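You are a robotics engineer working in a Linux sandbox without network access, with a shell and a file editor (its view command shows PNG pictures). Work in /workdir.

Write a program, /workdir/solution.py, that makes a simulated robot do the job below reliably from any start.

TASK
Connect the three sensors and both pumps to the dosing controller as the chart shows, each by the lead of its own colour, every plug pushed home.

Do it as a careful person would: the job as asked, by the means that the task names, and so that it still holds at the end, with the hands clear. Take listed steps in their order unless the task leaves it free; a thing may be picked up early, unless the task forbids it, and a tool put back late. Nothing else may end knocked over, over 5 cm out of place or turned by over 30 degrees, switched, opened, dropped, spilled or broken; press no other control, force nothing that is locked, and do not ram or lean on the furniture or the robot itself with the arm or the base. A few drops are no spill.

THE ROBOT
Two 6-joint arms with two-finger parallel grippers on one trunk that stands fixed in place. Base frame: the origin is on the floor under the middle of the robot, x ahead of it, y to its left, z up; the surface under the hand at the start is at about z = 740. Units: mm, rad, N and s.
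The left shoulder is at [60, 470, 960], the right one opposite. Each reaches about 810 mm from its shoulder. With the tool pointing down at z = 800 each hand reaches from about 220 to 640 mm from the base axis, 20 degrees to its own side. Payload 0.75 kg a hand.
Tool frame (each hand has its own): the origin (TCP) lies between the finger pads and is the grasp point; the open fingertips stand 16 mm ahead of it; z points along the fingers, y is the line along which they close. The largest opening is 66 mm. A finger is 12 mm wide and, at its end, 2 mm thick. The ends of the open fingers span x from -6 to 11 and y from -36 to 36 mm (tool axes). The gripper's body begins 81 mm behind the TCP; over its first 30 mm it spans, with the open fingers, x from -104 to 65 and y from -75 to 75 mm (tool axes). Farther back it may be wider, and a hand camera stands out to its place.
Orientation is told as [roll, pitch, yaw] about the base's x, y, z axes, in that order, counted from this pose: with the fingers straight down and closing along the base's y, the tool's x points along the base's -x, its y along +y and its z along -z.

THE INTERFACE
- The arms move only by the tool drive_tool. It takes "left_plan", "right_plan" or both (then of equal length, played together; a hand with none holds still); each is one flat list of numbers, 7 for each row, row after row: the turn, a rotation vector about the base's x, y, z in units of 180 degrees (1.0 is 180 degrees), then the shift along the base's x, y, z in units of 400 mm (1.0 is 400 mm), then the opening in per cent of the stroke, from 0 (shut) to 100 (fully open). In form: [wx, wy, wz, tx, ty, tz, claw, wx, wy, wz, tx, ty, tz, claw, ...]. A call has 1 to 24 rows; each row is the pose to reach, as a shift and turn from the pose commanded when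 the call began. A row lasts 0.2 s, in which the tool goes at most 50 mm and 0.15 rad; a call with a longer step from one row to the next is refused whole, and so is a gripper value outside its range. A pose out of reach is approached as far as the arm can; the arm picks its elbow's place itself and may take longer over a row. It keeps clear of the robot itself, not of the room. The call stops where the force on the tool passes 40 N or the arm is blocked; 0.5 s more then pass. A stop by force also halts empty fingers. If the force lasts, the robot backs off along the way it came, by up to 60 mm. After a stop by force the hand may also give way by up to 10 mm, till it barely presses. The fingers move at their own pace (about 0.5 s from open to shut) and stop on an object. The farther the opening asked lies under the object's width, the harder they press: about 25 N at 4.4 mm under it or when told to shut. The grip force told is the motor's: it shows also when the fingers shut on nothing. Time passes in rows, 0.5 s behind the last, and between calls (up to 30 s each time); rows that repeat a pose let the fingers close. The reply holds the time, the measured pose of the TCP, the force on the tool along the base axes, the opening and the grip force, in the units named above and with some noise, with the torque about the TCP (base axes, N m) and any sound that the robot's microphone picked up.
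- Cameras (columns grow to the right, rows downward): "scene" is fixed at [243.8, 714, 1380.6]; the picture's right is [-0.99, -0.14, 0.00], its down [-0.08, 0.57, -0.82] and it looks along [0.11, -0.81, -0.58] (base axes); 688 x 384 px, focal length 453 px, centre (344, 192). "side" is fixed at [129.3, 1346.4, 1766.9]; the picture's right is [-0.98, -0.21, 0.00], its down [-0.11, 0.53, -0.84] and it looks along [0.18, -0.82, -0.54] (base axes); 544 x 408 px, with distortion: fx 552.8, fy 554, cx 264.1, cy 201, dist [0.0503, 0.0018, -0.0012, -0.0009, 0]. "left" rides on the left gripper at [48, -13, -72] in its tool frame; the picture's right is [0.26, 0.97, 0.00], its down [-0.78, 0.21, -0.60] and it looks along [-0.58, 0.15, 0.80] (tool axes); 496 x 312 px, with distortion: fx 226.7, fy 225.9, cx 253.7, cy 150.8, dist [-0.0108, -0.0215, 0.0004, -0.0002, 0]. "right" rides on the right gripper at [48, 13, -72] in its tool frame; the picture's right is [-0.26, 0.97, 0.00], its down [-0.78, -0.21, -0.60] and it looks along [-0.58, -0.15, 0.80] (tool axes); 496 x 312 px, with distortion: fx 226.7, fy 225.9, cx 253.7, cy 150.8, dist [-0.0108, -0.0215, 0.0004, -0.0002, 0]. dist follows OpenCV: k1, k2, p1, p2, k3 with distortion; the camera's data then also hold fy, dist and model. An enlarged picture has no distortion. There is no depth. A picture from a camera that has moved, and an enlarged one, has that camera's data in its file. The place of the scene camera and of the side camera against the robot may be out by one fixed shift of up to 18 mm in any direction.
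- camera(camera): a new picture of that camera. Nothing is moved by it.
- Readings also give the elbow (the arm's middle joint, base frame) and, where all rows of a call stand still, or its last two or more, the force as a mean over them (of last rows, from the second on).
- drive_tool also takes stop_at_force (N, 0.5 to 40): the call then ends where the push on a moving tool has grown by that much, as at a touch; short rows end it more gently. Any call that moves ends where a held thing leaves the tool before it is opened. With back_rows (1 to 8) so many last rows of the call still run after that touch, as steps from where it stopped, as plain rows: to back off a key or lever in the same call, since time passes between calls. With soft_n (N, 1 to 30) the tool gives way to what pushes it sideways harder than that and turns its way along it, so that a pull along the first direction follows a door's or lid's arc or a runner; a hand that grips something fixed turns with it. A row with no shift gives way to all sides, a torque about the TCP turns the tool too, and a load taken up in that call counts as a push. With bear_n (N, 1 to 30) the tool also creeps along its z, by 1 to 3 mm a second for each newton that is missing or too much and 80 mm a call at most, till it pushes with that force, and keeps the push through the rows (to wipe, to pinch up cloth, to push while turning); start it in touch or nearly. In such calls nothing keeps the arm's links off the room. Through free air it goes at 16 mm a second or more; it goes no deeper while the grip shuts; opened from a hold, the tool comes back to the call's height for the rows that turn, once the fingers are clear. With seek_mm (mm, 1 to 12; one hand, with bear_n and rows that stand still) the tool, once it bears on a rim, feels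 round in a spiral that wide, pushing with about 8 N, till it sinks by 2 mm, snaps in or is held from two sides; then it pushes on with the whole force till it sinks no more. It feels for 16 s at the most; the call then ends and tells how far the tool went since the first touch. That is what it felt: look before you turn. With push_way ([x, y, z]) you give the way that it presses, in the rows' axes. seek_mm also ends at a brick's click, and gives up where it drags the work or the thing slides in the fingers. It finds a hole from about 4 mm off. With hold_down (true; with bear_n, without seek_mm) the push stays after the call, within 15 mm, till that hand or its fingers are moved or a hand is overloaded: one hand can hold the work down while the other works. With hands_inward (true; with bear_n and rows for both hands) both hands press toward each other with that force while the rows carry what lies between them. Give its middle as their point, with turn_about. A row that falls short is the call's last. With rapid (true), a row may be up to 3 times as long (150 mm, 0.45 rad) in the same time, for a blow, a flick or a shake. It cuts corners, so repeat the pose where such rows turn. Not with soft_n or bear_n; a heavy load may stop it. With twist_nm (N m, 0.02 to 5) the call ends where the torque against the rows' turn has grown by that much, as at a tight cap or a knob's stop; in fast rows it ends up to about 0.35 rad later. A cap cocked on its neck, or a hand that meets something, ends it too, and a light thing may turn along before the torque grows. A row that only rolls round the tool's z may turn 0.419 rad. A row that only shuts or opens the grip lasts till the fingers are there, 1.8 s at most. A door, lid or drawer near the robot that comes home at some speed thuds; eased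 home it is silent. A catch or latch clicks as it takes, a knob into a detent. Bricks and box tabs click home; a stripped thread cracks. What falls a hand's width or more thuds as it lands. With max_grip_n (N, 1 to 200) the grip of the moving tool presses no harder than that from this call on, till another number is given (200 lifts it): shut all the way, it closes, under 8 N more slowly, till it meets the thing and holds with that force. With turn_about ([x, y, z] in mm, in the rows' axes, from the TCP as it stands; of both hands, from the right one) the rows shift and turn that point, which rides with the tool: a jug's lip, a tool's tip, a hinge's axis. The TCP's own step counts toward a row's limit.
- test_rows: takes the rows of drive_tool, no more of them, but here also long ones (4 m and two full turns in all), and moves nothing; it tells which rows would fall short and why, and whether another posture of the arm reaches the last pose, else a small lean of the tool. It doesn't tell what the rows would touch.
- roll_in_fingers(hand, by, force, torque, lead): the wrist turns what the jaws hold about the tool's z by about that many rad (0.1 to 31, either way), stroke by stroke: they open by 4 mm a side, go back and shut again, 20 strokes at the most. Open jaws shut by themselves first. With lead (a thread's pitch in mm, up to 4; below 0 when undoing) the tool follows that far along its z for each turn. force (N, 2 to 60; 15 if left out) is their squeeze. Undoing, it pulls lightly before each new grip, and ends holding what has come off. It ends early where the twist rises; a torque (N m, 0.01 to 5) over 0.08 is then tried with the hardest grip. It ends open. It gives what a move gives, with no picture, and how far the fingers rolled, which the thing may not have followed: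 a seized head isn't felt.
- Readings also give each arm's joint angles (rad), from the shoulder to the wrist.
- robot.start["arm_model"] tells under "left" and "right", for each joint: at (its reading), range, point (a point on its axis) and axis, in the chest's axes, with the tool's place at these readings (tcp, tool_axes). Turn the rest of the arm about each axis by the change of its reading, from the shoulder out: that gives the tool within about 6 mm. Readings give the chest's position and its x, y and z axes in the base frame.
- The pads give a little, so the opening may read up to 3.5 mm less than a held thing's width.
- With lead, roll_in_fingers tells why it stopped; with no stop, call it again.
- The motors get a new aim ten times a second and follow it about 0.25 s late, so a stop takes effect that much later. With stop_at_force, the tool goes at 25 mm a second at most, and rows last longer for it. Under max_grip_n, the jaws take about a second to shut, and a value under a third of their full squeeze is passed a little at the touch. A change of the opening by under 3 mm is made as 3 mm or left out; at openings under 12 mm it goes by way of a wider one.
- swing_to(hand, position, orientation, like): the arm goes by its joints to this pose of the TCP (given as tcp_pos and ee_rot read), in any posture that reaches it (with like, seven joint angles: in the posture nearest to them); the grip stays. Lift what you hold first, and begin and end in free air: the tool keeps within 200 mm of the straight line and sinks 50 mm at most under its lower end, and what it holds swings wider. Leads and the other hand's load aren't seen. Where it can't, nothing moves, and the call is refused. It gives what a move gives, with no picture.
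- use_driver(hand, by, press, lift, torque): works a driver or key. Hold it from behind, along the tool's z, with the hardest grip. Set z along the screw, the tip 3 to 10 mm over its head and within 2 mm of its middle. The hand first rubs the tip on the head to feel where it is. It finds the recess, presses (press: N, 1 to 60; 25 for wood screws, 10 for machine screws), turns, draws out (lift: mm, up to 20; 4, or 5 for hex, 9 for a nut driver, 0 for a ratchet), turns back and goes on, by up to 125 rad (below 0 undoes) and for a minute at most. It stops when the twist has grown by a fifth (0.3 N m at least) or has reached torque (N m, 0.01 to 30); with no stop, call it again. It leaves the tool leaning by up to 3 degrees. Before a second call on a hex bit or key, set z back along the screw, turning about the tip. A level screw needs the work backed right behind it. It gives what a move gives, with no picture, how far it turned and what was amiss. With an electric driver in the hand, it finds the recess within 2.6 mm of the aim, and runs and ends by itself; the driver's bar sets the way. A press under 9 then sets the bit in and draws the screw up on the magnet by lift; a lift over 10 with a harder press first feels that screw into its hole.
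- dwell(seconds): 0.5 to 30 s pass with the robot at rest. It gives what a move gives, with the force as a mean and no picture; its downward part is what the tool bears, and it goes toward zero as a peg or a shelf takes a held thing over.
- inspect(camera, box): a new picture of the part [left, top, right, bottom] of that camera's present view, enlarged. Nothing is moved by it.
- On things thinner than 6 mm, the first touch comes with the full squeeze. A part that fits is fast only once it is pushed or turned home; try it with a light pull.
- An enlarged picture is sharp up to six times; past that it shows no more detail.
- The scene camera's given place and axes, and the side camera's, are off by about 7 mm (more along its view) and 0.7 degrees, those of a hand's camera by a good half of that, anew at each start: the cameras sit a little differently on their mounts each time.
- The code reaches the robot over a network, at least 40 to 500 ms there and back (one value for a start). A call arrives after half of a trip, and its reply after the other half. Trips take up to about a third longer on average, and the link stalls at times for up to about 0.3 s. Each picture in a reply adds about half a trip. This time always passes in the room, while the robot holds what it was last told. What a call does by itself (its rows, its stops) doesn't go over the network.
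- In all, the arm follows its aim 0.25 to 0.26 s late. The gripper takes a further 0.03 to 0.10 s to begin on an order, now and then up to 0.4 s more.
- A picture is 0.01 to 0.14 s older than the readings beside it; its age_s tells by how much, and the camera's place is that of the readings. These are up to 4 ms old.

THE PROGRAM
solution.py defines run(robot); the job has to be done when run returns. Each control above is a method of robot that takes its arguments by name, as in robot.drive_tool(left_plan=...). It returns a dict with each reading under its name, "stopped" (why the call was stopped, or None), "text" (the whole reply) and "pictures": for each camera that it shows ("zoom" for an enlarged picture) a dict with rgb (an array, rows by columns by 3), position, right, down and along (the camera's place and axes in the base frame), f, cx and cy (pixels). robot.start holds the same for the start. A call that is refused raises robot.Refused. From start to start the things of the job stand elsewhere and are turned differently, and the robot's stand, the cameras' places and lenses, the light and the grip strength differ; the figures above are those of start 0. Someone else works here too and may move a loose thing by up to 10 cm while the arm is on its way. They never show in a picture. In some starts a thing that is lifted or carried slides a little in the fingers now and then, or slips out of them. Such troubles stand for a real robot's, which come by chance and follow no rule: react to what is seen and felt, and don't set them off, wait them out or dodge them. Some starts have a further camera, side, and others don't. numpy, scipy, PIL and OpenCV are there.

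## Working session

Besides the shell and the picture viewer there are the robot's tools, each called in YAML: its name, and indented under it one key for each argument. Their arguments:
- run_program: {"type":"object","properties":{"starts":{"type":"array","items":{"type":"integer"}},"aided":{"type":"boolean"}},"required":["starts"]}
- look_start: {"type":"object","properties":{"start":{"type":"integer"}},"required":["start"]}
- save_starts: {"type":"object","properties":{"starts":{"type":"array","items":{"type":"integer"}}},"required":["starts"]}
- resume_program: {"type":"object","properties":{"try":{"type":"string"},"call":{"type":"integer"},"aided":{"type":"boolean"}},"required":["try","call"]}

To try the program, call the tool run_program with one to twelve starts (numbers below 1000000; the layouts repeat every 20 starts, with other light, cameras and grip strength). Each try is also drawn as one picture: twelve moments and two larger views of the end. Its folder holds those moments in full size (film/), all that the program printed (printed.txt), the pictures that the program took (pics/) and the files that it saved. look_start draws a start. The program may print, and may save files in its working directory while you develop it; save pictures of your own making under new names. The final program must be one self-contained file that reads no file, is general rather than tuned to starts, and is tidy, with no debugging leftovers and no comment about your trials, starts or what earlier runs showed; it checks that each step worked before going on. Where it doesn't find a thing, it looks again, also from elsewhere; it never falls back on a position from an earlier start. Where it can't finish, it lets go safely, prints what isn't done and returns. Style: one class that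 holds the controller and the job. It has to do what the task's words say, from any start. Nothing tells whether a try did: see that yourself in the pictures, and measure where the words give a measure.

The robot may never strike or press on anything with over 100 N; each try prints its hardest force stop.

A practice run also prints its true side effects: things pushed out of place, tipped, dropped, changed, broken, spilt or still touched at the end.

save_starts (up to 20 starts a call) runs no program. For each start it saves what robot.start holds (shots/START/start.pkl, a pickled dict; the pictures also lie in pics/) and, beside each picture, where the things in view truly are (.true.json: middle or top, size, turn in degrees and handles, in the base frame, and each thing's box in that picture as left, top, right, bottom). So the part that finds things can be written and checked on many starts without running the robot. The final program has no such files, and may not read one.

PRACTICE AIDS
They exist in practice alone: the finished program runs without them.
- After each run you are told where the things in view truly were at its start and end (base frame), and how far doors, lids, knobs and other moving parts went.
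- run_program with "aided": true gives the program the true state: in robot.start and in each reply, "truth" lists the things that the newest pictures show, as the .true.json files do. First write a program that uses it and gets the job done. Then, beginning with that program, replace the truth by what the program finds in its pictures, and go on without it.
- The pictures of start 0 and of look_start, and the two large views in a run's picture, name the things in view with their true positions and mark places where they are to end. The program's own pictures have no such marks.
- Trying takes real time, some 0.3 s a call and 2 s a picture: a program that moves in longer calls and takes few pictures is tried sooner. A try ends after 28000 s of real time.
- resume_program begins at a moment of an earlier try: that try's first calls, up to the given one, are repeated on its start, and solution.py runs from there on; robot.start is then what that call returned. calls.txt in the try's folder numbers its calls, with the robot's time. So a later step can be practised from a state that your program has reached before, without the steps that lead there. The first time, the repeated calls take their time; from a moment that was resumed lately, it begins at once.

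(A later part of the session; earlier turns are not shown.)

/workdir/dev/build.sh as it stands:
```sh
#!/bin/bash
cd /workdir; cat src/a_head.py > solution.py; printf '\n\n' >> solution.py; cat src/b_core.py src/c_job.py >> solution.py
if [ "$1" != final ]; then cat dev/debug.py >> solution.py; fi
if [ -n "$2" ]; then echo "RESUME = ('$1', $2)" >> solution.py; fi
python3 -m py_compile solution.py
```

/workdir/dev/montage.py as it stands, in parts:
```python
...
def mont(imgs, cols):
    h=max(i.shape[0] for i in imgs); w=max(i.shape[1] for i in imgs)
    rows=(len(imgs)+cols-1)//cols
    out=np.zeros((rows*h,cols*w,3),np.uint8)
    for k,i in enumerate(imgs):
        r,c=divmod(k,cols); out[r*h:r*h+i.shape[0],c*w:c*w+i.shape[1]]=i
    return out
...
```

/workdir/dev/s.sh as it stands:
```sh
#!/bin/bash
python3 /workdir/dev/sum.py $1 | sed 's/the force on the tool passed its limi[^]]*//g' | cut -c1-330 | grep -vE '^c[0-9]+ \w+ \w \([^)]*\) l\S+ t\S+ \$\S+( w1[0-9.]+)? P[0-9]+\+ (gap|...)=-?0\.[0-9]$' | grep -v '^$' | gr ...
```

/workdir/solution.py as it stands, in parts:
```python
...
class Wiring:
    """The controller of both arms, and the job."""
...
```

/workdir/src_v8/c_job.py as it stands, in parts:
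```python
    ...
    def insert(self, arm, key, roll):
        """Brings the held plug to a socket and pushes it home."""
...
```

View /workdir/runs/051_start5001/film.png

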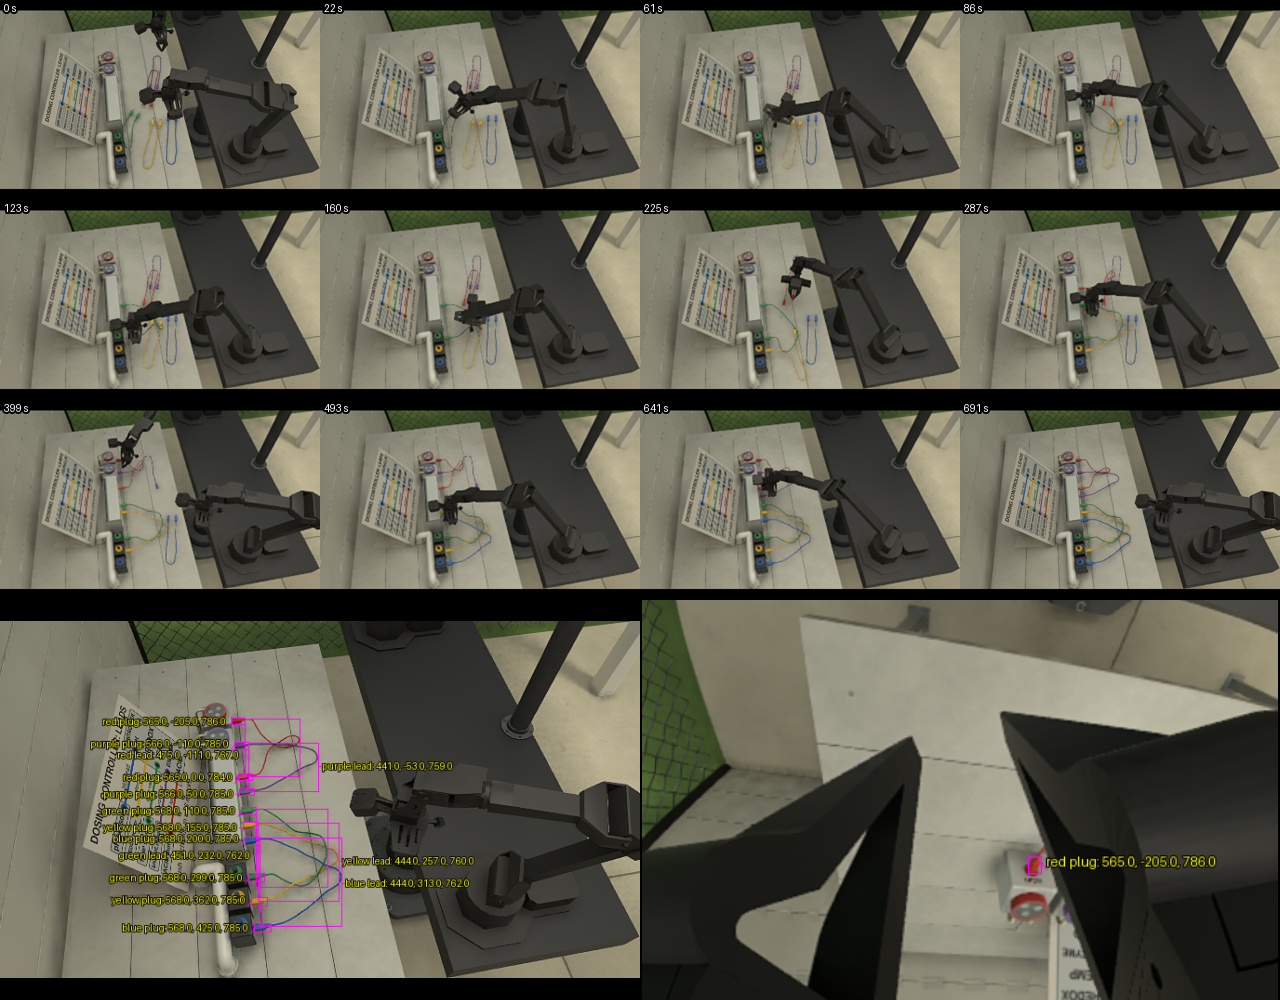

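run_program:
  starts: [5012,5013,5014,5015,5016,5017,5018,5019,70101,70106,70118,70119]

```text
start 5012: the program ran to its end; ended at 578 s after 392 calls; force stops 0; side effects: none; picture: runs/052_start5012/film.png
truly, at the start (base frame, mm): blue lead middle [311.0, 144.0, 743.0]; blue plug middle [266.0, 12.0, 747.0], turned -126.0 degrees; blue plug middle [305.0, 4.0, 747.0], turned -118.0 degrees; yellow lead middle [336.0, 255.0, 744.0]; yellow plug middle [350.0, 118.0, 747.0], turned -78.0 degrees; yellow plug middle [387.0, 125.0, 747.0], turned 7.0 degrees; green lead middle [388.0, 155.0, 744.0]; green plug middle [419.0, 20.0, 747.0], turned 33.0 degrees; green plug middle [457.0, 33.0, 747.0], turned 18.0 degrees; purple lead middle [315.0, -228.0, 743.0]; purple plug middle [318.0, -91.0, 747.0], turned 82.0 degrees; purple plug middle [357.0, -96.0, 747.0], turned -102.0 degrees; red lead middle [360.0, -190.0, 743.0]; red plug middle [413.0, -64.0, 747.0], turned 9.0 degrees; red plug middle [447.0, -84.0, 747.0], turned -2.0 degrees
truly, at the end (base frame, mm): blue lead middle [408.0, 202.0, 775.0]; blue plug middle [518.0, 100.0, 785.0], turned 11.0 degrees; blue plug middle [518.0, 325.0, 785.0], turned 40.0 degrees; yellow lead middle [421.0, 194.0, 771.0]; yellow plug middle [518.0, 55.0, 785.0], turned 89.0 degrees; yellow plug middle [518.0, 262.0, 785.0], turned 113.0 degrees; green lead middle [406.0, 145.0, 760.0]; green plug middle [518.0, 10.0, 785.0], turned 90.0 degrees; green plug middle [518.0, 199.0, 785.0], turned 112.0 degrees; purple lead middle [387.0, -135.0, 762.0]; purple plug middle [516.0, -50.0, 786.0], turned 95.0 degrees; purple plug middle [516.0, -210.0, 785.0], turned -144.0 degrees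; red lead middle [391.0, -202.0, 762.0]; red plug middle [516.0, -100.0, 785.0], turned -78.0 degrees; red plug middle [516.0, -305.0, 785.0], turned -81.0 degrees
all ten plugs are home

start 5013: the program ran to its end; ended at 581 s after 419 calls; force stops 1, the hardest at 40 N; side effects: none; picture: runs/052_start5013/film.png
truly, at the start (base frame, mm): blue lead middle [217.0, 21.0, 744.0]; blue plug middle [185.0, -118.0, 747.0], turned 48.0 degrees; blue plug middle [225.0, -114.0, 747.0], turned -49.0 degrees; yellow lead middle [249.0, 47.0, 743.0]; yellow plug middle [302.0, -79.0, 747.0], turned -56.0 degrees; yellow plug middle [338.0, -63.0, 747.0], turned 90.0 degrees; green lead middle [442.0, 146.0, 743.0]; green plug middle [390.0, 23.0, 747.0], turned -128.0 degrees; green plug middle [426.0, 5.0, 747.0], turned 83.0 degrees; purple lead middle [355.0, -374.0, 744.0]; purple plug middle [292.0, -253.0, 747.0], turned -69.0 degrees; purple plug middle [328.0, -238.0, 747.0], turned 154.0 degrees; red lead middle [363.0, -259.0, 744.0]; red plug middle [398.0, -125.0, 747.0], turned -4.0 degrees; red plug middle [435.0, -142.0, 747.0], turned -108.0 degrees
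truly, at the end (base frame, mm): blue lead middle [376.0, 94.0, 759.0]; blue plug middle [468.0, 0.0, 785.0], turned -89.0 degrees; blue plug middle [468.0, 225.0, 785.0], turned 103.0 degrees; yellow lead middle [381.0, 87.0, 764.0]; yellow plug middle [468.0, -45.0, 785.0], turned -90.0 degrees; yellow plug middle [468.0, 162.0, 785.0], turned 107.0 degrees; green lead middle [342.0, 17.0, 758.0]; green plug middle [467.0, -90.0, 785.0], turned 90.0 degrees; green plug middle [468.0, 99.0, 785.0], turned -94.0 degrees; purple lead middle [337.0, -236.0, 761.0]; purple plug middle [466.0, -150.0, 786.0], turned -165.0 degrees; purple plug middle [466.0, -310.0, 785.0], turned -98.0 degrees; red lead middle [343.0, -311.0, 760.0]; red plug middle [466.0, -200.0, 785.0], turned -161.0 degrees; red plug middle [466.0, -405.0, 785.0], turned -96.0 degrees
all ten plugs are home

start 5014: the program ran to its end; ended at 502 s after 386 calls; force stops 1, the hardest at 40 N; side effects: none; picture: runs/052_start5014/film.png
truly, at the start (base frame, mm): blue lead middle [287.0, 157.0, 744.0]; blue plug middle [206.0, 39.0, 747.0], turned -39.0 degrees; blue plug middle [243.0, 27.0, 747.0], turned -118.0 degrees; yellow lead middle [293.0, 141.0, 744.0]; yellow plug middle [290.0, 2.0, 747.0], turned 86.0 degrees; yellow plug middle [330.0, 7.0, 747.0], turned -63.0 degrees; green lead middle [389.0, 97.0, 743.0]; green plug middle [381.0, -42.0, 747.0], turned -97.0 degrees; green plug middle [421.0, -39.0, 747.0], turned -79.0 degrees; purple lead middle [359.0, -263.0, 743.0]; purple plug middle [265.0, -164.0, 747.0], turned 146.0 degrees; purple plug middle [297.0, -140.0, 747.0], turned 75.0 degrees; red lead middle [323.0, -308.0, 744.0];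 red plug middle [349.0, -175.0, 747.0], turned -109.0 degrees; red plug middle [387.0, -185.0, 747.0], turned -113.0 degrees
truly, at the end (base frame, mm): blue lead middle [365.0, 159.0, 763.0]; blue plug middle [468.0, 50.0, 785.0], turned 91.0 degrees; blue plug middle [468.0, 275.0, 785.0], turned -90.0 degrees; yellow lead middle [351.0, 115.0, 761.0]; yellow plug middle [468.0, 5.0, 785.0], turned 91.0 degrees; yellow plug middle [468.0, 212.0, 785.0], turned -97.0 degrees; green lead middle [349.0, 82.0, 762.0]; green plug middle [468.0, -40.0, 785.0], turned 90.0 degrees; green plug middle [468.0, 149.0, 785.0], turned -91.0 degrees; purple lead middle [338.0, -181.0, 762.0]; purple plug middle [466.0, -100.0, 785.0], turned -68.0 degrees; purple plug middle [466.0, -260.0, 785.0], turned -160.0 degrees; red lead middle [342.0, -258.0, 761.0]; red plug middle [466.0, -150.0, 785.0], turned -81.0 degrees; red plug middle [466.0, -355.0, 785.0], turned -89.0 degrees
all ten plugs are home

start 5015: the program ran to its end; ended at 518 s after 385 calls; force stops 0; side effects: none; picture: runs/052_start5015/film.png
truly, at the start (base frame, mm): blue lead middle [342.0, 59.0, 746.0]; blue plug middle [252.0, -43.0, 747.0], turned -131.0 degrees; blue plug middle [284.0, -66.0, 747.0], turned 62.0 degrees; yellow lead middle [298.0, 180.0, 743.0]; yellow plug middle [301.0, 41.0, 747.0], turned -166.0 degrees; yellow plug middle [341.0, 48.0, 747.0], turned -51.0 degrees; green lead middle [498.0, 176.0, 743.0]; green plug middle [447.0, 57.0, 747.0], turned -108.0 degrees; green plug middle [480.0, 35.0, 747.0], turned 88.0 degrees; purple lead middle [354.0, -258.0, 743.0]; purple plug middle [330.0, -123.0, 747.0], turned -31.0 degrees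; purple plug middle [370.0, -122.0, 747.0], turned -22.0 degrees; red lead middle [415.0, -168.0, 743.0]; red plug middle [384.0, -32.0, 747.0], turned 94.0 degrees; red plug middle [424.0, -35.0, 747.0], turned 71.0 degrees
truly, at the end (base frame, mm): blue lead middle [408.0, 202.0, 773.0]; blue plug middle [518.0, 100.0, 785.0], turned -50.0 degrees; blue plug middle [518.0, 325.0, 785.0], turned -69.0 degrees; yellow lead middle [394.0, 168.0, 758.0]; yellow plug middle [518.0, 55.0, 785.0], turned 90.0 degrees; yellow plug middle [518.0, 262.0, 785.0], turned 117.0 degrees; green lead middle [419.0, 154.0, 762.0]; green plug middle [518.0, 11.0, 785.0], turned 90.0 degrees; green plug middle [518.0, 199.0, 785.0], turned -100.0 degrees; purple lead middle [387.0, -132.0, 763.0]; purple plug middle [516.0, -50.0, 785.0], turned 93.0 degrees; purple plug middle [516.0, -210.0, 785.0], turned -127.0 degrees; red lead middle [455.0, -231.0, 766.0]; red plug middle [516.0, -100.0, 785.0], turned -125.0 degrees; red plug middle [516.0, -305.0, 785.0], turned -113.0 degrees
all ten plugs are home

start 5016: the program ran to its end; ended at 620 s after 435 calls; force stops 1, the hardest at 40 N; side effects: none; picture: runs/052_start5016/film.png
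truly, at the start (base frame, mm): blue lead middle [294.0, 245.0, 743.0]; blue plug middle [204.0, 138.0, 747.0], turned -148.0 degrees; blue plug middle [238.0, 117.0, 747.0], turned -119.0 degrees; yellow lead middle [369.0, 136.0, 743.0]; yellow plug middle [356.0, -2.0, 747.0], turned 101.0 degrees; yellow plug middle [396.0, 1.0, 747.0], turned 92.0 degrees; green lead middle [411.0, 275.0, 743.0]; green plug middle [383.0, 144.0, 747.0], turned 82.0 degrees; green plug middle [422.0, 133.0, 747.0], turned 93.0 degrees; purple lead middle [235.0, -115.0, 743.0]; purple plug middle [256.0, 21.0, 747.0], turned -50.0 degrees; purple plug middle [294.0, 9.0, 747.0], turned -41.0 degrees; red lead middle [367.0, -286.0, 743.0]; red plug middle [407.0, -155.0, 747.0], turned -118.0 degrees; red plug middle [443.0, -172.0, 747.0], turned -125.0 degrees; lead chart middle [756.0, -65.0, 873.0], turned -85.0 degrees
truly, at the end (base frame, mm): blue lead middle [344.0, 215.0, 771.0]; blue plug middle [468.0, 100.0, 785.0], turned -90.0 degrees; blue plug middle [468.0, 325.0, 785.0], turned -88.0 degrees; yellow lead middle [346.0, 162.0, 759.0]; yellow plug middle [468.0, 55.0, 785.0], turned -103.0 degrees; yellow plug middle [468.0, 262.0, 785.0], turned 103.0 degrees; green lead middle [344.0, 123.0, 760.0]; green plug middle [468.0, 10.0, 785.0], turned 86.0 degrees; green plug middle [468.0, 199.0, 785.0], turned -89.0 degrees; purple lead middle [337.0, -132.0, 763.0]; purple plug middle [466.0, -50.0, 785.0], turned 93.0 degrees; purple plug middle [466.0, -210.0, 785.0], turned 98.0 degrees; red lead middle [342.0, -207.0, 760.0]; red plug middle [466.0, -100.0, 785.0], turned -142.0 degrees; red plug middle [466.0, -305.0, 785.0], turned 63.0 degrees
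all ten plugs are home

start 5017: the program ran to its end; ended at 675 s after 409 calls; force stops 0; side effects: none; picture: runs/052_start5017/film.png
truly, at the start (base frame, mm): blue lead middle [236.0, 158.0, 743.0]; blue plug middle [204.0, 23.0, 747.0], turned -122.0 degrees; blue plug middle [244.0, 19.0, 747.0], turned -93.0 degrees; yellow lead middle [401.0, 144.0, 744.0]; yellow plug middle [295.0, 49.0, 747.0], turned 99.0 degrees; yellow plug middle [329.0, 29.0, 747.0], turned -166.0 degrees; green lead middle [423.0, 183.0, 744.0]; green plug middle [400.0, 44.0, 747.0], turned -87.0 degrees; green plug middle [442.0, 45.0, 747.0], turned 123.0 degrees; purple lead middle [359.0, -301.0, 743.0]; purple plug middle [296.0, -179.0, 747.0], turned -14.0 degrees; purple plug middle [334.0, -166.0, 747.0], turned -5.0 degrees; red lead middle [460.0, -173.0, 780.0]; red plug middle [393.0, -74.0, 747.0], turned 17.0 degrees; red plug middle [426.0, -52.0, 747.0], turned 63.0 degrees
truly, at the end (base frame, mm): blue lead middle [344.0, 213.0, 762.0]; blue plug middle [468.0, 100.0, 785.0], turned -156.0 degrees; blue plug middle [468.0, 325.0, 785.0], turned 158.0 degrees; yellow lead middle [432.0, 183.0, 767.0]; yellow plug middle [468.0, 55.0, 785.0], turned -94.0 degrees; yellow plug middle [468.0, 262.0, 785.0], turned 145.0 degrees; green lead middle [434.0, 151.0, 769.0]; green plug middle [468.0, 10.0, 785.0], turned 92.0 degrees; green plug middle [468.0, 199.0, 785.0], turned -89.0 degrees; purple lead middle [338.0, -137.0, 760.0]; purple plug middle [466.0, -50.0, 785.0], turned -114.0 degrees; purple plug middle [466.0, -210.0, 785.0], turned -143.0 degrees; red lead middle [382.0, -235.0, 771.0]; red plug middle [466.0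, -100.0, 785.0], turned 90.0 degrees; red plug middle [466.0, -305.0, 785.0], turned 105.0 degrees
all ten plugs are home

start 5018: the program ran to its end; ended at 555 s after 412 calls; force stops 1, the hardest at 40 N; side effects: none; picture: runs/052_start5018/film.png
truly, at the start (base frame, mm): blue lead middle [372.0, 263.0, 744.0]; blue plug middle [294.0, 147.0, 747.0], turned -151.0 degrees; blue plug middle [330.0, 130.0, 747.0], turned -112.0 degrees; yellow lead middle [312.0, 146.0, 745.0]; yellow plug middle [303.0, 7.0, 747.0], turned 103.0 degrees; yellow plug middle [343.0, 12.0, 747.0], turned 86.0 degrees; green lead middle [407.0, 140.0, 743.0]; green plug middle [413.0, 0.0, 747.0], turned -5.0 degrees; green plug middle [452.0, 9.0, 747.0], turned -91.0 degrees; purple lead middle [279.0, -309.0, 743.0]; purple plug middle [317.0, -177.0, 747.0], turned -57.0 degrees; purple plug middle [353.0, -194.0, 747.0], turned -48.0 degrees; red lead middle [508.0, -331.0, 743.0]; red plug middle [467.0, -212.0, 747.0], turned 160.0 degrees; red plug middle [502.0, -191.0, 747.0], turned 97.0 degrees
truly, at the end (base frame, mm): blue lead middle [406.0, 164.0, 763.0]; blue plug middle [518.0, 50.0, 785.0], turned 91.0 degrees; blue plug middle [518.0, 275.0, 785.0], turned -98.0 degrees; yellow lead middle [394.0, 107.0, 760.0]; yellow plug middle [518.0, 5.0, 785.0], turned 91.0 degrees; yellow plug middle [518.0, 212.0, 785.0], turned 114.0 degrees; green lead middle [409.0, 49.0, 761.0]; green plug middle [518.0, -40.0, 785.0], turned 91.0 degrees; green plug middle [517.0, 149.0, 785.0], turned 86.0 degrees; purple lead middle [387.0, -187.0, 761.0]; purple plug middle [516.0, -100.0, 785.0], turned -113.0 degrees; purple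 plug middle [516.0, -260.0, 785.0], turned -75.0 degrees; red lead middle [394.0, -236.0, 763.0]; red plug middle [516.0, -150.0, 785.0], turned 69.0 degrees; red plug middle [516.0, -355.0, 785.0], turned -106.0 degrees
all ten plugs are home

start 5019: the program ran to its end; ended at 1120 s after 676 calls; force stops 2, the hardest at 40 N; side effects: none; picture: runs/052_start5019/film.png
truly, at the start (base frame, mm): blue lead middle [303.0, 308.0, 743.0]; blue plug middle [282.0, 170.0, 747.0], turned -117.0 degrees; blue plug middle [322.0, 170.0, 747.0], turned -88.0 degrees; yellow lead middle [405.0, 217.0, 743.0]; yellow plug middle [355.0, 96.0, 747.0], turned -82.0 degrees; yellow plug middle [389.0, 76.0, 747.0], turned 74.0 degrees; green lead middle [458.0, 312.0, 743.0]; green plug middle [438.0, 174.0, 747.0], turned -102.0 degrees; green plug middle [478.0, 174.0, 747.0], turned -83.0 degrees; purple lead middle [416.0, -8.0, 743.0]; purple plug middle [459.0, 96.0, 747.0], turned 25.0 degrees; purple plug middle [499.0, 98.0, 747.0], turned 17.0 degrees; red lead middle [497.0, -107.0, 743.0]; red plug middle [460.0, 25.0, 747.0], turned 168.0 degrees; red plug middle [500.0, 31.0, 747.0], turned -134.0 degrees
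truly, at the end (base frame, mm): blue lead middle [395.0, 264.0, 760.0]; blue plug middle [518.0, 150.0, 785.0], turned -74.0 degrees; blue plug middle [518.0, 374.0, 785.0], turned -89.0 degrees; yellow lead middle [458.0, 250.0, 780.0]; yellow plug middle [518.0, 105.0, 785.0], turned 90.0 degrees; yellow plug middle [518.0, 312.0, 785.0], turned 49.0 degrees; green lead middle [483.0, 245.0, 784.0]; green plug middle [517.0, 61.0, 785.0], turned 87.0 degrees; green plug middle [518.0, 250.0, 785.0], turned -138.0 degrees; purple lead middle [419.0, -96.0, 774.0]; purple plug middle [515.0, 0.0, 784.0], turned 86.0 degrees; purple plug middle [516.0, -160.0, 785.0], turned -137.0 degrees; red lead middle [459.0, -158.0, 763.0]; red plug middle [516.0, -50.0, 785.0], turned 90.0 degrees; red plug middle [516.0, -255.0, 785.0], turned 136.0 degrees
connect: the fingers hold 2.0 mm, not a plug
tug: the cord can't be gripped
tug: the cord can't be gripped
tug: the cord can't be gripped
tug: the cord can't be gripped
tug: the cord can't be gripped
connect: the plug is no longer where it was
tug: the cord can't be gripped
tug: the cord can't be gripped
tug: the cord can't be gripped
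connect: there is no place to lay the plug down
put back: there is no place to lay the plug down
all ten plugs are home

start 70101: the program ran to its end; ended at 670 s after 465 calls; force stops 1, the hardest at 40 N; side effects: none; picture: runs/052_start70101/film.png
truly, at the start (base frame, mm): blue lead middle [354.0, 343.0, 743.0]; blue plug middle [305.0, 212.0, 747.0], turned -129.0 degrees; blue plug middle [344.0, 204.0, 747.0], turned -100.0 degrees; yellow lead middle [459.0, 349.0, 743.0]; yellow plug middle [392.0, 227.0, 747.0], turned -96.0 degrees; yellow plug middle [429.0, 213.0, 747.0], turned -82.0 degrees; green lead middle [561.0, 267.0, 779.0]; green plug middle [499.0, 163.0, 747.0], turned 172.0 degrees; green plug middle [532.0, 140.0, 747.0], turned 122.0 degrees; purple lead middle [350.0, -136.0, 744.0]; purple plug middle [368.0, -1.0, 747.0], turned 17.0 degrees; purple plug middle [407.0, -10.0, 747.0], turned -120.0 degrees; red lead middle [396.0, -31.0, 743.0]; red plug middle [420.0, 105.0, 747.0], turned 69.0 degrees; red plug middle [457.0, 90.0, 747.0], turned -105.0 degrees
truly, at the end (base frame, mm): blue lead middle [444.0, 313.0, 762.0]; blue plug middle [568.0, 200.0, 785.0], turned -54.0 degrees; blue plug middle [568.0, 425.0, 785.0], turned 64.0 degrees; yellow lead middle [443.0, 258.0, 760.0]; yellow plug middle [568.0, 155.0, 785.0], turned -15.0 degrees; yellow plug middle [568.0, 362.0, 785.0], turned 79.0 degrees; green lead middle [450.0, 230.0, 759.0]; green plug middle [568.0, 110.0, 785.0], turned 91.0 degrees; green plug middle [568.0, 299.0, 785.0], turned 108.0 degrees; purple lead middle [441.0, -52.0, 759.0]; purple plug middle [566.0, 51.0, 785.0], turned -91.0 degrees; purple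 plug middle [566.0, -110.0, 785.0], turned 90.0 degrees; red lead middle [477.0, -112.0, 770.0]; red plug middle [565.0, 1.0, 785.0], turned -94.0 degrees; red plug middle [565.0, -205.0, 786.0], turned 159.0 degrees
all ten plugs are home

start 70106: the program ran to its end; ended at 618 s after 437 calls; force stops 1, the hardest at 40 N; side effects: none; picture: runs/052_start70106/film.png
truly, at the start (base frame, mm): blue lead middle [441.0, 344.0, 743.0]; blue plug middle [412.0, 207.0, 747.0], turned -120.0 degrees; blue plug middle [452.0, 205.0, 747.0], turned -82.0 degrees; yellow lead middle [289.0, 238.0, 743.0]; yellow plug middle [318.0, 101.0, 747.0], turned -55.0 degrees; yellow plug middle [356.0, 115.0, 747.0], turned -40.0 degrees; green lead middle [469.0, 188.0, 743.0]; green plug middle [450.0, 56.0, 747.0], turned -117.0 degrees; green plug middle [489.0, 47.0, 747.0], turned 23.0 degrees; purple lead middle [268.0, -187.0, 743.0]; purple plug middle [335.0, -69.0, 747.0], turned -123.0 degrees; purple plug middle [367.0, -91.0, 747.0], turned 52.0 degrees; red lead middle [313.0, -99.0, 744.0]; red plug middle [362.0, 25.0, 747.0], turned -86.0 degrees; red plug middle [401.0, 11.0, 747.0], turned 61.0 degrees
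truly, at the end (base frame, mm): blue lead middle [398.0, 262.0, 764.0]; blue plug middle [518.0, 150.0, 785.0], turned 163.0 degrees; blue plug middle [518.0, 375.0, 785.0], turned -90.0 degrees; yellow lead middle [391.0, 208.0, 764.0]; yellow plug middle [518.0, 105.0, 785.0], turned -120.0 degrees; yellow plug middle [518.0, 312.0, 785.0], turned 152.0 degrees; green lead middle [392.0, 177.0, 761.0]; green plug middle [518.0, 60.0, 785.0], turned 92.0 degrees; green plug middle [518.0, 249.0, 785.0], turned -90.0 degrees; purple lead middle [387.0, -83.0, 761.0]; purple plug middle [516.0, 0.0, 785.0], turned 92.0 degrees; purple plug middle [516.0, -160.0, 785.0], turned -69.0 degrees; red lead middle [391.0, -151.0, 762.0]; red plug middle [516.0, -50.0, 785.0], turned 91.0 degrees; red plug middle [516.0, -255.0, 785.0], turned -137.0 degrees
all ten plugs are home

start 70118: the program ran to its end; ended at 475 s after 378 calls; force stops 1, the hardest at 40 N; side effects: none; picture: runs/052_start70118/film.png
truly, at the start (base frame, mm): blue lead middle [372.0, 262.0, 744.0]; blue plug middle [294.0, 147.0, 747.0], turned -151.0 degrees; blue plug middle [330.0, 129.0, 747.0], turned -112.0 degrees; yellow lead middle [312.0, 145.0, 745.0]; yellow plug middle [303.0, 7.0, 747.0], turned 103.0 degrees; yellow plug middle [343.0, 12.0, 747.0], turned 86.0 degrees; green lead middle [407.0, 140.0, 743.0]; green plug middle [413.0, 0.0, 747.0], turned -5.0 degrees; green plug middle [452.0, 8.0, 747.0], turned -91.0 degrees; purple lead middle [278.0, -309.0, 743.0]; purple plug middle [317.0, -177.0, 747.0], turned -57.0 degrees; purple plug middle [353.0, -194.0, 747.0], turned -48.0 degrees; red lead middle [508.0, -331.0, 743.0];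 red plug middle [467.0, -212.0, 747.0], turned 160.0 degrees; red plug middle [502.0, -191.0, 747.0], turned 97.0 degrees
truly, at the end (base frame, mm): blue lead middle [400.0, 160.0, 765.0]; blue plug middle [518.0, 50.0, 785.0], turned 90.0 degrees; blue plug middle [518.0, 275.0, 785.0], turned 38.0 degrees; yellow lead middle [391.0, 119.0, 763.0]; yellow plug middle [518.0, 5.0, 785.0], turned 91.0 degrees; yellow plug middle [518.0, 212.0, 785.0], turned -97.0 degrees; green lead middle [391.0, 62.0, 760.0]; green plug middle [518.0, -40.0, 785.0], turned 90.0 degrees; green plug middle [518.0, 149.0, 785.0], turned -100.0 degrees; purple lead middle [387.0, -187.0, 761.0]; purple plug middle [516.0, -100.0, 785.0], turned 93.0 degrees; purple plug middle [516.0, -260.0, 785.0], turned -59.0 degrees; red lead middle [394.0, -237.0, 764.0]; red plug middle [515.0, -150.0, 785.0], turned 137.0 degrees; red plug middle [516.0, -355.0, 785.0], turned -97.0 degrees
all ten plugs are home

start 70119: the program ran to its end; ended at 1508 s after 1000 calls; force stops 8, the hardest at 40 N; side effects: none; picture: runs/052_start70119/film.png
truly, at the start (base frame, mm): blue lead middle [304.0, 308.0, 743.0]; blue plug middle [282.0, 170.0, 747.0], turned -117.0 degrees; blue plug middle [322.0, 169.0, 747.0], turned -88.0 degrees; yellow lead middle [405.0, 217.0, 743.0]; yellow plug middle [355.0, 96.0, 747.0], turned -82.0 degrees; yellow plug middle [389.0, 76.0, 747.0], turned 74.0 degrees; green lead middle [458.0, 312.0, 743.0]; green plug middle [438.0, 173.0, 747.0], turned -102.0 degrees; green plug middle [478.0, 174.0, 747.0], turned -83.0 degrees; purple lead middle [416.0, -8.0, 743.0]; purple plug middle [459.0, 96.0, 747.0],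 turned 25.0 degrees; purple plug middle [499.0, 98.0, 747.0], turned 17.0 degrees; red lead middle [497.0, -107.0, 743.0]; red plug middle [460.0, 25.0, 747.0], turned 168.0 degrees; red plug middle [500.0, 30.0, 747.0], turned -134.0 degrees
truly, at the end (base frame, mm): blue lead middle [393.0, 259.0, 762.0]; blue plug middle [518.0, 150.0, 785.0], turned 49.0 degrees; blue plug middle [518.0, 374.0, 785.0], turned -90.0 degrees; yellow lead middle [460.0, 251.0, 779.0]; yellow plug middle [518.0, 105.0, 785.0], turned 90.0 degrees; yellow plug middle [518.0, 312.0, 785.0], turned 81.0 degrees; green lead middle [481.0, 244.0, 783.0]; green plug middle [518.0, 61.0, 785.0], turned 87.0 degrees; green plug middle [518.0, 250.0, 785.0], turned 119.0 degrees; purple lead middle [419.0, -27.0, 778.0]; purple plug middle [498.0, 87.0, 758.0], turned -133.0 degrees; purple plug middle [331.0, 0.0, 755.0], turned 124.0 degrees; red lead middle [425.0, -99.0, 768.0]; red plug middle [516.0, -50.0, 785.0], turned 86.0 degrees; red plug middle [515.0, -254.0, 785.0], turned -88.0 degrees
connect: the fingers hold 2.0 mm, not a plug
connect: the cord can't be gripped
connect: the cord can't be gripped
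next plug: the arm did not get there
check: the plug is not in its socket
connect: the cord can't be gripped
connect: the cord can't be gripped
tug: the cord can't be gripped
tug: the cord can't be gripped
tug: the cord can't be gripped
tug: the cord can't be gripped
connect: the plug is no longer where it was
connect: the plug is no longer where it was
tug: the cord can't be gripped
connect: the plug is no longer where it was
connect: the plug is no longer where it was
tug: the cord can't be gripped
tug: the cord can't be gripped
connect: the plug is no longer where it was
connect: the plug is no longer where it was
tug: the cord can't be gripped
tug: the cord can't be gripped
tug: the cord can't be gripped
tug: the cord can't be gripped
connect: the plug does not lie as it seemed to
connect: the plug is no longer where it was
tug: the cord can't be gripped
tug: the cord can't be gripped
connect: the plug is no longer where it was
tug: the cord can't be gripped
tug: the cord can't be gripped
connect: the plug is no longer where it was
check: the plug can't be made out between the fingers
not done: the purple lead is not home in the ENZYME pump
not done: the purple lead is not home in the controller
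```

View /workdir/runs/052_start70119/film.png

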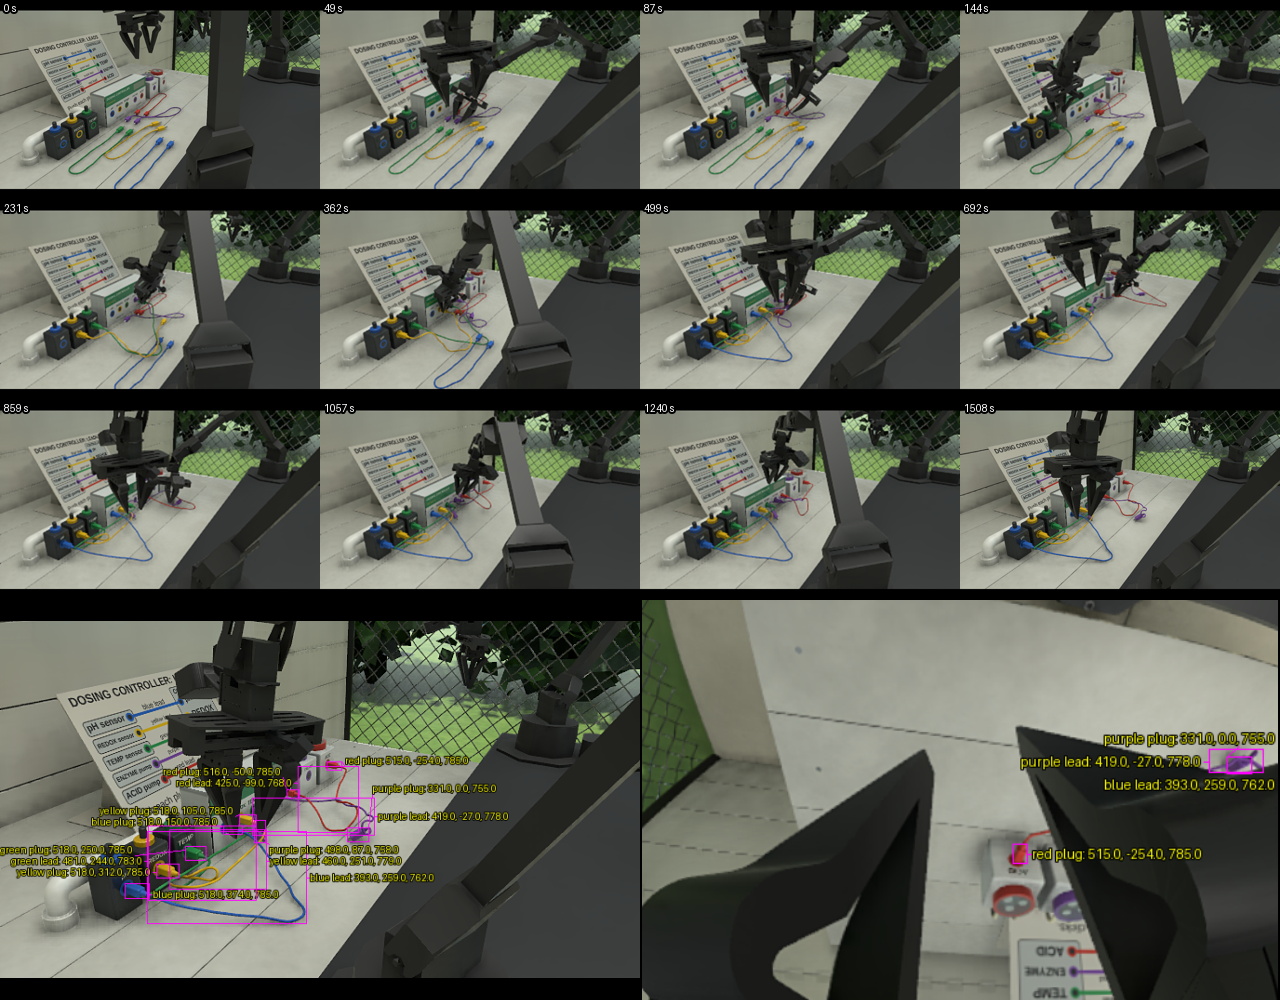

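```bash
cd /workdir; cp solution.py dev/final_v8.py; ls runs/052_start70119/pics | head -5; ls runs/052_start70119/pics | wc -l; ls runs/052_start5019/pics | wc -l; cat dev/montage.py; for r in runs/0[3-4]*_start{19,59,119,139,179}; do [ -f $r/dbg.txt ] && echo $r && grep -E "^PLAN|^XX| TUG| LAY" $r/dbg.txt | grep -E "pu|XX" | cut -c1-110 | head -8; done 2>/dev/null | head -60
```

```text
000_left.json
000_left.png
000_right.json
000_right.png
000_scene.json
534
370
import sys, pickle, numpy as np, cv2
def mont(imgs, cols):
    h=max(i.shape[0] for i in imgs); w=max(i.shape[1] for i in imgs)
    rows=(len(imgs)+cols-1)//cols
    out=np.zeros((rows*h,cols*w,3),np.uint8)
    for k,i in enumerate(imgs):
        r,c=divmod(k,cols); out[r*h:r*h+i.shape[0],c*w:c*w+i.shape[1]]=i
    return out
if __name__=='__main__':
    for part in range(2):
        ims=[]
        for s in range(part*10,part*10+10):
            st=pickle.load(open(f'shots/{s}/start.pkl','rb'))
            im=st['pictures']['scene']['rgb'][:,:,::-1].copy()
            cv2.putText(im,str(s),(5,20),0,0.7,(0,0,255),2)
            ims.append(im)
            print(s, list(st['pictures']), st['pictures']['scene']['position'], st['left_tcp_pos'], st['right_tcp_pos'], st['chest position'], st['arm_model']['left']['point'][1])
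        cv2.imwrite(f'dev/m{part}.png',mont(ims,3))
runs/032_start59
PLAN c31 t46.0 puc right pu(454,86,746 h92 q0.96 c0.0*) lean -16 tilt 32 cost 5.5
XX c50 t74.0 measure_held: the plug has slipped out
XX c109 t168.2 press: the plug has slipped out
XX c225 t345.9 press: the plug has slipped out
XX c383 t591.1 measure_held: the plug has slipped out
PLAN c389 t599.9 pud None pu(503,94,745 h94 q0.71 c0.1*) None
 TUG c389 pu(503,94,745 h94 q0.71 c0.1*)
PLAN c439 t681.5 pud right pu(417,35,745 h60 q1.00 c0.0*) lean 0 tilt 27 cost 1.1
runs/038_start119
PLAN c131 t165.4 puc left pu(460,96,745 h93 q0.97 c0.0*) lean -16 tilt 22 cost 8.0
PLAN c228 t292.2 pud left pu(500,95,745 h93 q0.93 c0.0*) lean -24 tilt -12 cost 19.2
 LAY c240 pud
PLAN c350 t453.1 pud left pu(396,60,745 h-62 q1.00 c0.0*) lean 0 tilt 17 cost 10.1
 LAY c360 pud
PLAN c368 t479.0 pud right pu(317,9,748 h-59 q0.63 c0.0*) lean 8 tilt 17 cost 3.1
runs/044_start139
PLAN c97 t128.3 puc left pu(458,98,745 h93 q0.99 c0.0*) lean -16 tilt 22 cost 7.2
PLAN c197 t264.9 pud left pu(497,100,744 h94 q0.96 c0.0*) lean -24 tilt -12 cost 20.0
 LAY c210 pud
PLAN c322 t440.6 pud right pu(295,-7,745 h40 q1.00 c0.0*) lean 0 tilt 17 cost 0.8
runs/047_start139
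runs/045_start179
PLAN c204 t305.6 pud left pu(501,96,746 h94 q0.93 c0.0*) lean -24 tilt -12 cost 19.5
 LAY c216 pud
PLAN c224 t344.2 pud left pu(458,102,745 h51 q1.00 c0.0*) lean -8 tilt 22 cost 10.3
 LAY c235 pud
PLAN c336 t518.6 pud right pu(323,-29,748 h-59 q0.59 c0.0*) lean 8 tilt 22 cost 1.2
 LAY c349 pud
PLAN c356 t550.9 pud right pu(431,-82,747 h3 q0.91 c0.0*) lean 0 tilt 22 cost 0.8
 LAY c366 pud
runs/046_start179
XX c18 t722.0 move: stopped in row 8 (left hand): the force on the tool passed its limit at 40 N (the readings
```

```bash
cd /workdir; dev/build.sh dev; cat >> solution.py <<'E'
_next = Wiring.next_plug
def next_plug(self):
    if self.reply["t"] > 420: raise SystemExit
    return _next(self)
Wiring.next_plug = next_plug
_run = run
def run(robot):
    try: _run(robot)
    except SystemExit: pass
E
```

```text
(no output)
```

run_program:
  starts: [5019,70119]

```text
start 5019: the program ran to its end; ended at 463 s after 305 calls; force stops 1, the hardest at 40 N; side effects: none; picture: runs/053_start5019/film.png
truly, at the start (base frame, mm): blue lead middle [303.0, 308.0, 743.0]; blue plug middle [282.0, 170.0, 747.0], turned -117.0 degrees; blue plug middle [322.0, 170.0, 747.0], turned -88.0 degrees; yellow lead middle [405.0, 217.0, 743.0]; yellow plug middle [355.0, 96.0, 747.0], turned -82.0 degrees; yellow plug middle [389.0, 76.0, 747.0], turned 74.0 degrees; green lead middle [458.0, 312.0, 743.0]; green plug middle [438.0, 174.0, 747.0], turned -102.0 degrees; green plug middle [478.0, 174.0, 747.0], turned -83.0 degrees; purple lead middle [416.0, -8.0, 743.0]; purple plug middle [459.0, 96.0, 747.0], turned 25.0 degrees; purple plug middle [499.0, 98.0, 747.0], turned 17.0 degrees; red lead middle [497.0, -107.0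, 743.0]; red plug middle [460.0, 25.0, 747.0], turned 168.0 degrees; red plug middle [500.0, 31.0, 747.0], turned -134.0 degrees
truly, at the end (base frame, mm): blue lead middle [302.0, 308.0, 743.0]; blue plug middle [281.0, 170.0, 747.0], turned -41.0 degrees; blue plug middle [321.0, 169.0, 747.0], turned 65.0 degrees; yellow lead middle [401.0, 209.0, 768.0]; yellow plug middle [518.0, 105.0, 785.0], turned -95.0 degrees; yellow plug middle [518.0, 312.0, 785.0], turned -91.0 degrees; green lead middle [389.0, 163.0, 763.0]; green plug middle [518.0, 60.0, 785.0], turned 92.0 degrees; green plug middle [518.0, 249.0, 785.0], turned -137.0 degrees; purple lead middle [404.0, -51.0, 760.0]; purple plug middle [515.0, 1.0, 785.0], turned -93.0 degrees; purple plug middle [515.0, -160.0, 785.0], turned -98.0 degrees; red lead middle [479.0, -160.0, 764.0]; red plug middle [516.0, -50.0, 785.0], turned 99.0 degrees; red plug middle [516.0, -255.0, 785.0], turned -88.0 degrees; lead chart middle [804.0, 7.0, 873.0], turned -85.0 degrees

start 70119: the program ran to its end; ended at 422 s after 315 calls; force stops 1, the hardest at 40 N; side effects: none; picture: runs/053_start70119/film.png
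truly, at the start (base frame, mm): blue lead middle [304.0, 308.0, 743.0]; blue plug middle [282.0, 170.0, 747.0], turned -117.0 degrees; blue plug middle [322.0, 169.0, 747.0], turned -88.0 degrees; yellow lead middle [405.0, 217.0, 743.0]; yellow plug middle [355.0, 96.0, 747.0], turned -82.0 degrees; yellow plug middle [389.0, 76.0, 747.0], turned 74.0 degrees; green lead middle [458.0, 312.0, 743.0]; green plug middle [438.0, 173.0, 747.0], turned -102.0 degrees; green plug middle [478.0, 174.0, 747.0], turned -83.0 degrees; purple lead middle [416.0, -8.0, 743.0]; purple plug middle [459.0, 96.0, 747.0], turned 25.0 degrees; purple plug middle [499.0, 98.0, 747.0], turned 17.0 degrees; red lead middle [497.0, -107.0, 743.0]; red plug middle [460.0, 25.0, 747.0], turned 168.0 degrees; red plug middle [500.0, 30.0, 747.0], turned -134.0 degrees
truly, at the end (base frame, mm): blue lead middle [394.0, 264.0, 762.0]; blue plug middle [518.0, 150.0, 785.0], turned -112.0 degrees; blue plug middle [518.0, 375.0, 785.0], turned -90.0 degrees; yellow lead middle [376.0, 279.0, 755.0]; yellow plug middle [385.0, 120.0, 747.0], turned 97.0 degrees; yellow plug middle [518.0, 312.0, 785.0], turned -60.0 degrees; green lead middle [394.0, 129.0, 761.0]; green plug middle [518.0, 60.0, 785.0], turned 88.0 degrees; green plug middle [518.0, 249.0, 785.0], turned 93.0 degrees; purple lead middle [362.0, 18.0, 758.0]; purple plug middle [516.0, 0.0, 785.0], turned -93.0 degrees; purple plug middle [291.0, -7.0, 775.0], turned 4.0 degrees; red lead middle [444.0, -176.0, 766.0]; red plug middle [516.0, -50.0, 785.0], turned 97.0 degrees; red plug middle [515.0, -255.0, 786.0], turned -148.0 degrees
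```

```bash
cd /workdir; cat > dev/pics.py <<'E'
import sys,glob,cv2,numpy as np
sys.path.insert(0,'dev')
from montage import mont
run,a,b=sys.argv[1],int(sys.argv[2]),int(sys.argv[3]); step=int(sys.argv[4]) if len(sys.argv)>4 else 1
fs=sorted(glob.glob(f'runs/{run}/pics/*zoom*.png'))[a:b:step]
ims=[]
for k,f in enumerate(fs):
    im=cv2.resize(cv2.imread(f),(310,195),interpolation=cv2.INTER_AREA); cv2.putText(im,f'{a+k*step} '+f.split('/')[-1][:4],(3,14),0,0.5,(0,0,255)); ims.append(im)
cv2.imwrite('dev/m.png',mont(ims,5))
E
ls runs/052_start70119/pics | sed -n 9,14p; python3 dev/pics.py 052_start70119 6 31; dev/s.sh 053 | cut -c1-200; grep -E "^PLAN|table" runs/053_start70119/dbg.txt | head -8 | cut -c1-420
```

```text
003_zoom.json
003_zoom.png
006_zoom.json
006_zoom.png
008_zoom.json
008_zoom.png
===== 053_start5019
c235 grc l (437,174 h-90 c0.0) l0 t27 $1.2 [!40N] P10+ gap=-0.5
END plugged 8 setbacks {} calls 306 t 462.6 wall 729 cpu 20
===== 053_start70119
c33 rec r (457,22 h97 c0.0) l-16 t27 $2.9 P8+ gap=-1.0
c132 puc l (459,95 h94 c0.0) l-16 t22 $8.1 [!40N] P7+ gap=-0.4
c300 pud l (498,97 h94 c0.0) l-24 t-12 $18.8 w14.0 [LAY c311 pud]
END plugged 8 setbacks {} calls 316 t 421.8 wall 667 cpu 20
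  table v7 bl(316,163,746 h-92 q0.99 c0.0*) bl(275,164,746 h-92 q0.83 c0.0*) ye(349,87,746 h-120 q0.99 c0.0*) ye(383,66,746 h-121 q0.99 c0.0) gr(473,163,746 h-90 q1.00 c0.0*) gr(433,164,747 h-91 q1.00 c0.3*) pu(452,83,746 h92 q0.96 c0.0*) re(452,12,746 h96 q0.93 c0.0) re(492,14,747 h96 q0.82 c0.0)
  table v14 bl(316,163,746 h-92 q0.99 c0.0*) bl(275,164,746 h-92 q0.83 c0.0*) ye(349,87,746 h-120 q0.99 c0.0*) ye(388,77,747 h-120 q0.94 c0.0) gr(473,163,746 h-90 q1.00 c0.0*) gr(433,164,747 h-91 q1.00 c0.3*) pu(452,83,746 h92 q0.96 c0.0*) pu(496,94,747 h93 q0.59 c0.0) re(457,22,746 h97 q1.00 c0.0*) re(498,14,746 h95 q0.66 c0.0*)
PLAN c33 t42.4 rec right re(457,22,746 h97 q1.00 c0.0*) lean -16 tilt 27 cost 2.9
  table v21 bl(321,171,746 h-90 q0.83 c0.0*) bl(275,164,746 h-92 q0.83 c0.0) ye(391,75,746 h-120 q0.96 c0.0*) ye(356,95,747 h-120 q0.77 c0.0*) gr(433,164,747 h-91 q1.00 c0.3) gr(483,172,747 h-116 q0.51 c0.0C) pu(461,93,745 h92 q1.00 c0.0*) pu(500,94,746 h91 q0.87 c0.0) re(500,26,747 h86 q0.92 c0.0*)
PLAN c65 t84.1 red right re(500,26,747 h86 q0.92 c0.0*) lean -32 tilt 22 cost 8.3
  table v28 bl(321,171,746 h-90 q0.83 c0.0) bl(275,164,746 h-92 q0.83 c0.0) ye(391,76,746 h-121 q0.99 c0.0*) ye(357,96,747 h-121 q0.87 c0.0*) gr(480,174,746 h-91 q0.97 c0.0) gr(439,175,746 h-91 q0.92 c0.6) pu(460,95,745 h93 q0.99 c0.0*) pu(500,97,744 h93 q0.97 c0.0*)
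  table v29 bl(321,171,746 h-90 q0.83 c0.0) bl(275,164,746 h-92 q0.83 c0.0) ye(391,76,746 h-121 q0.99 c0.0*) ye(357,96,747 h-121 q0.87 c0.0*) gr(478,173,747 h-90 q1.00 c0.0*) gr(437,172,746 h-91 q0.99 c0.6*) pu(460,95,745 h93 q0.99 c0.0*) pu(500,97,744 h93 q0.97 c0.0*)
PLAN c101 t138.6 grd left gr(478,173,747 h-90 q1.00 c0.0*) lean 16 tilt 22 cost 4.3
```

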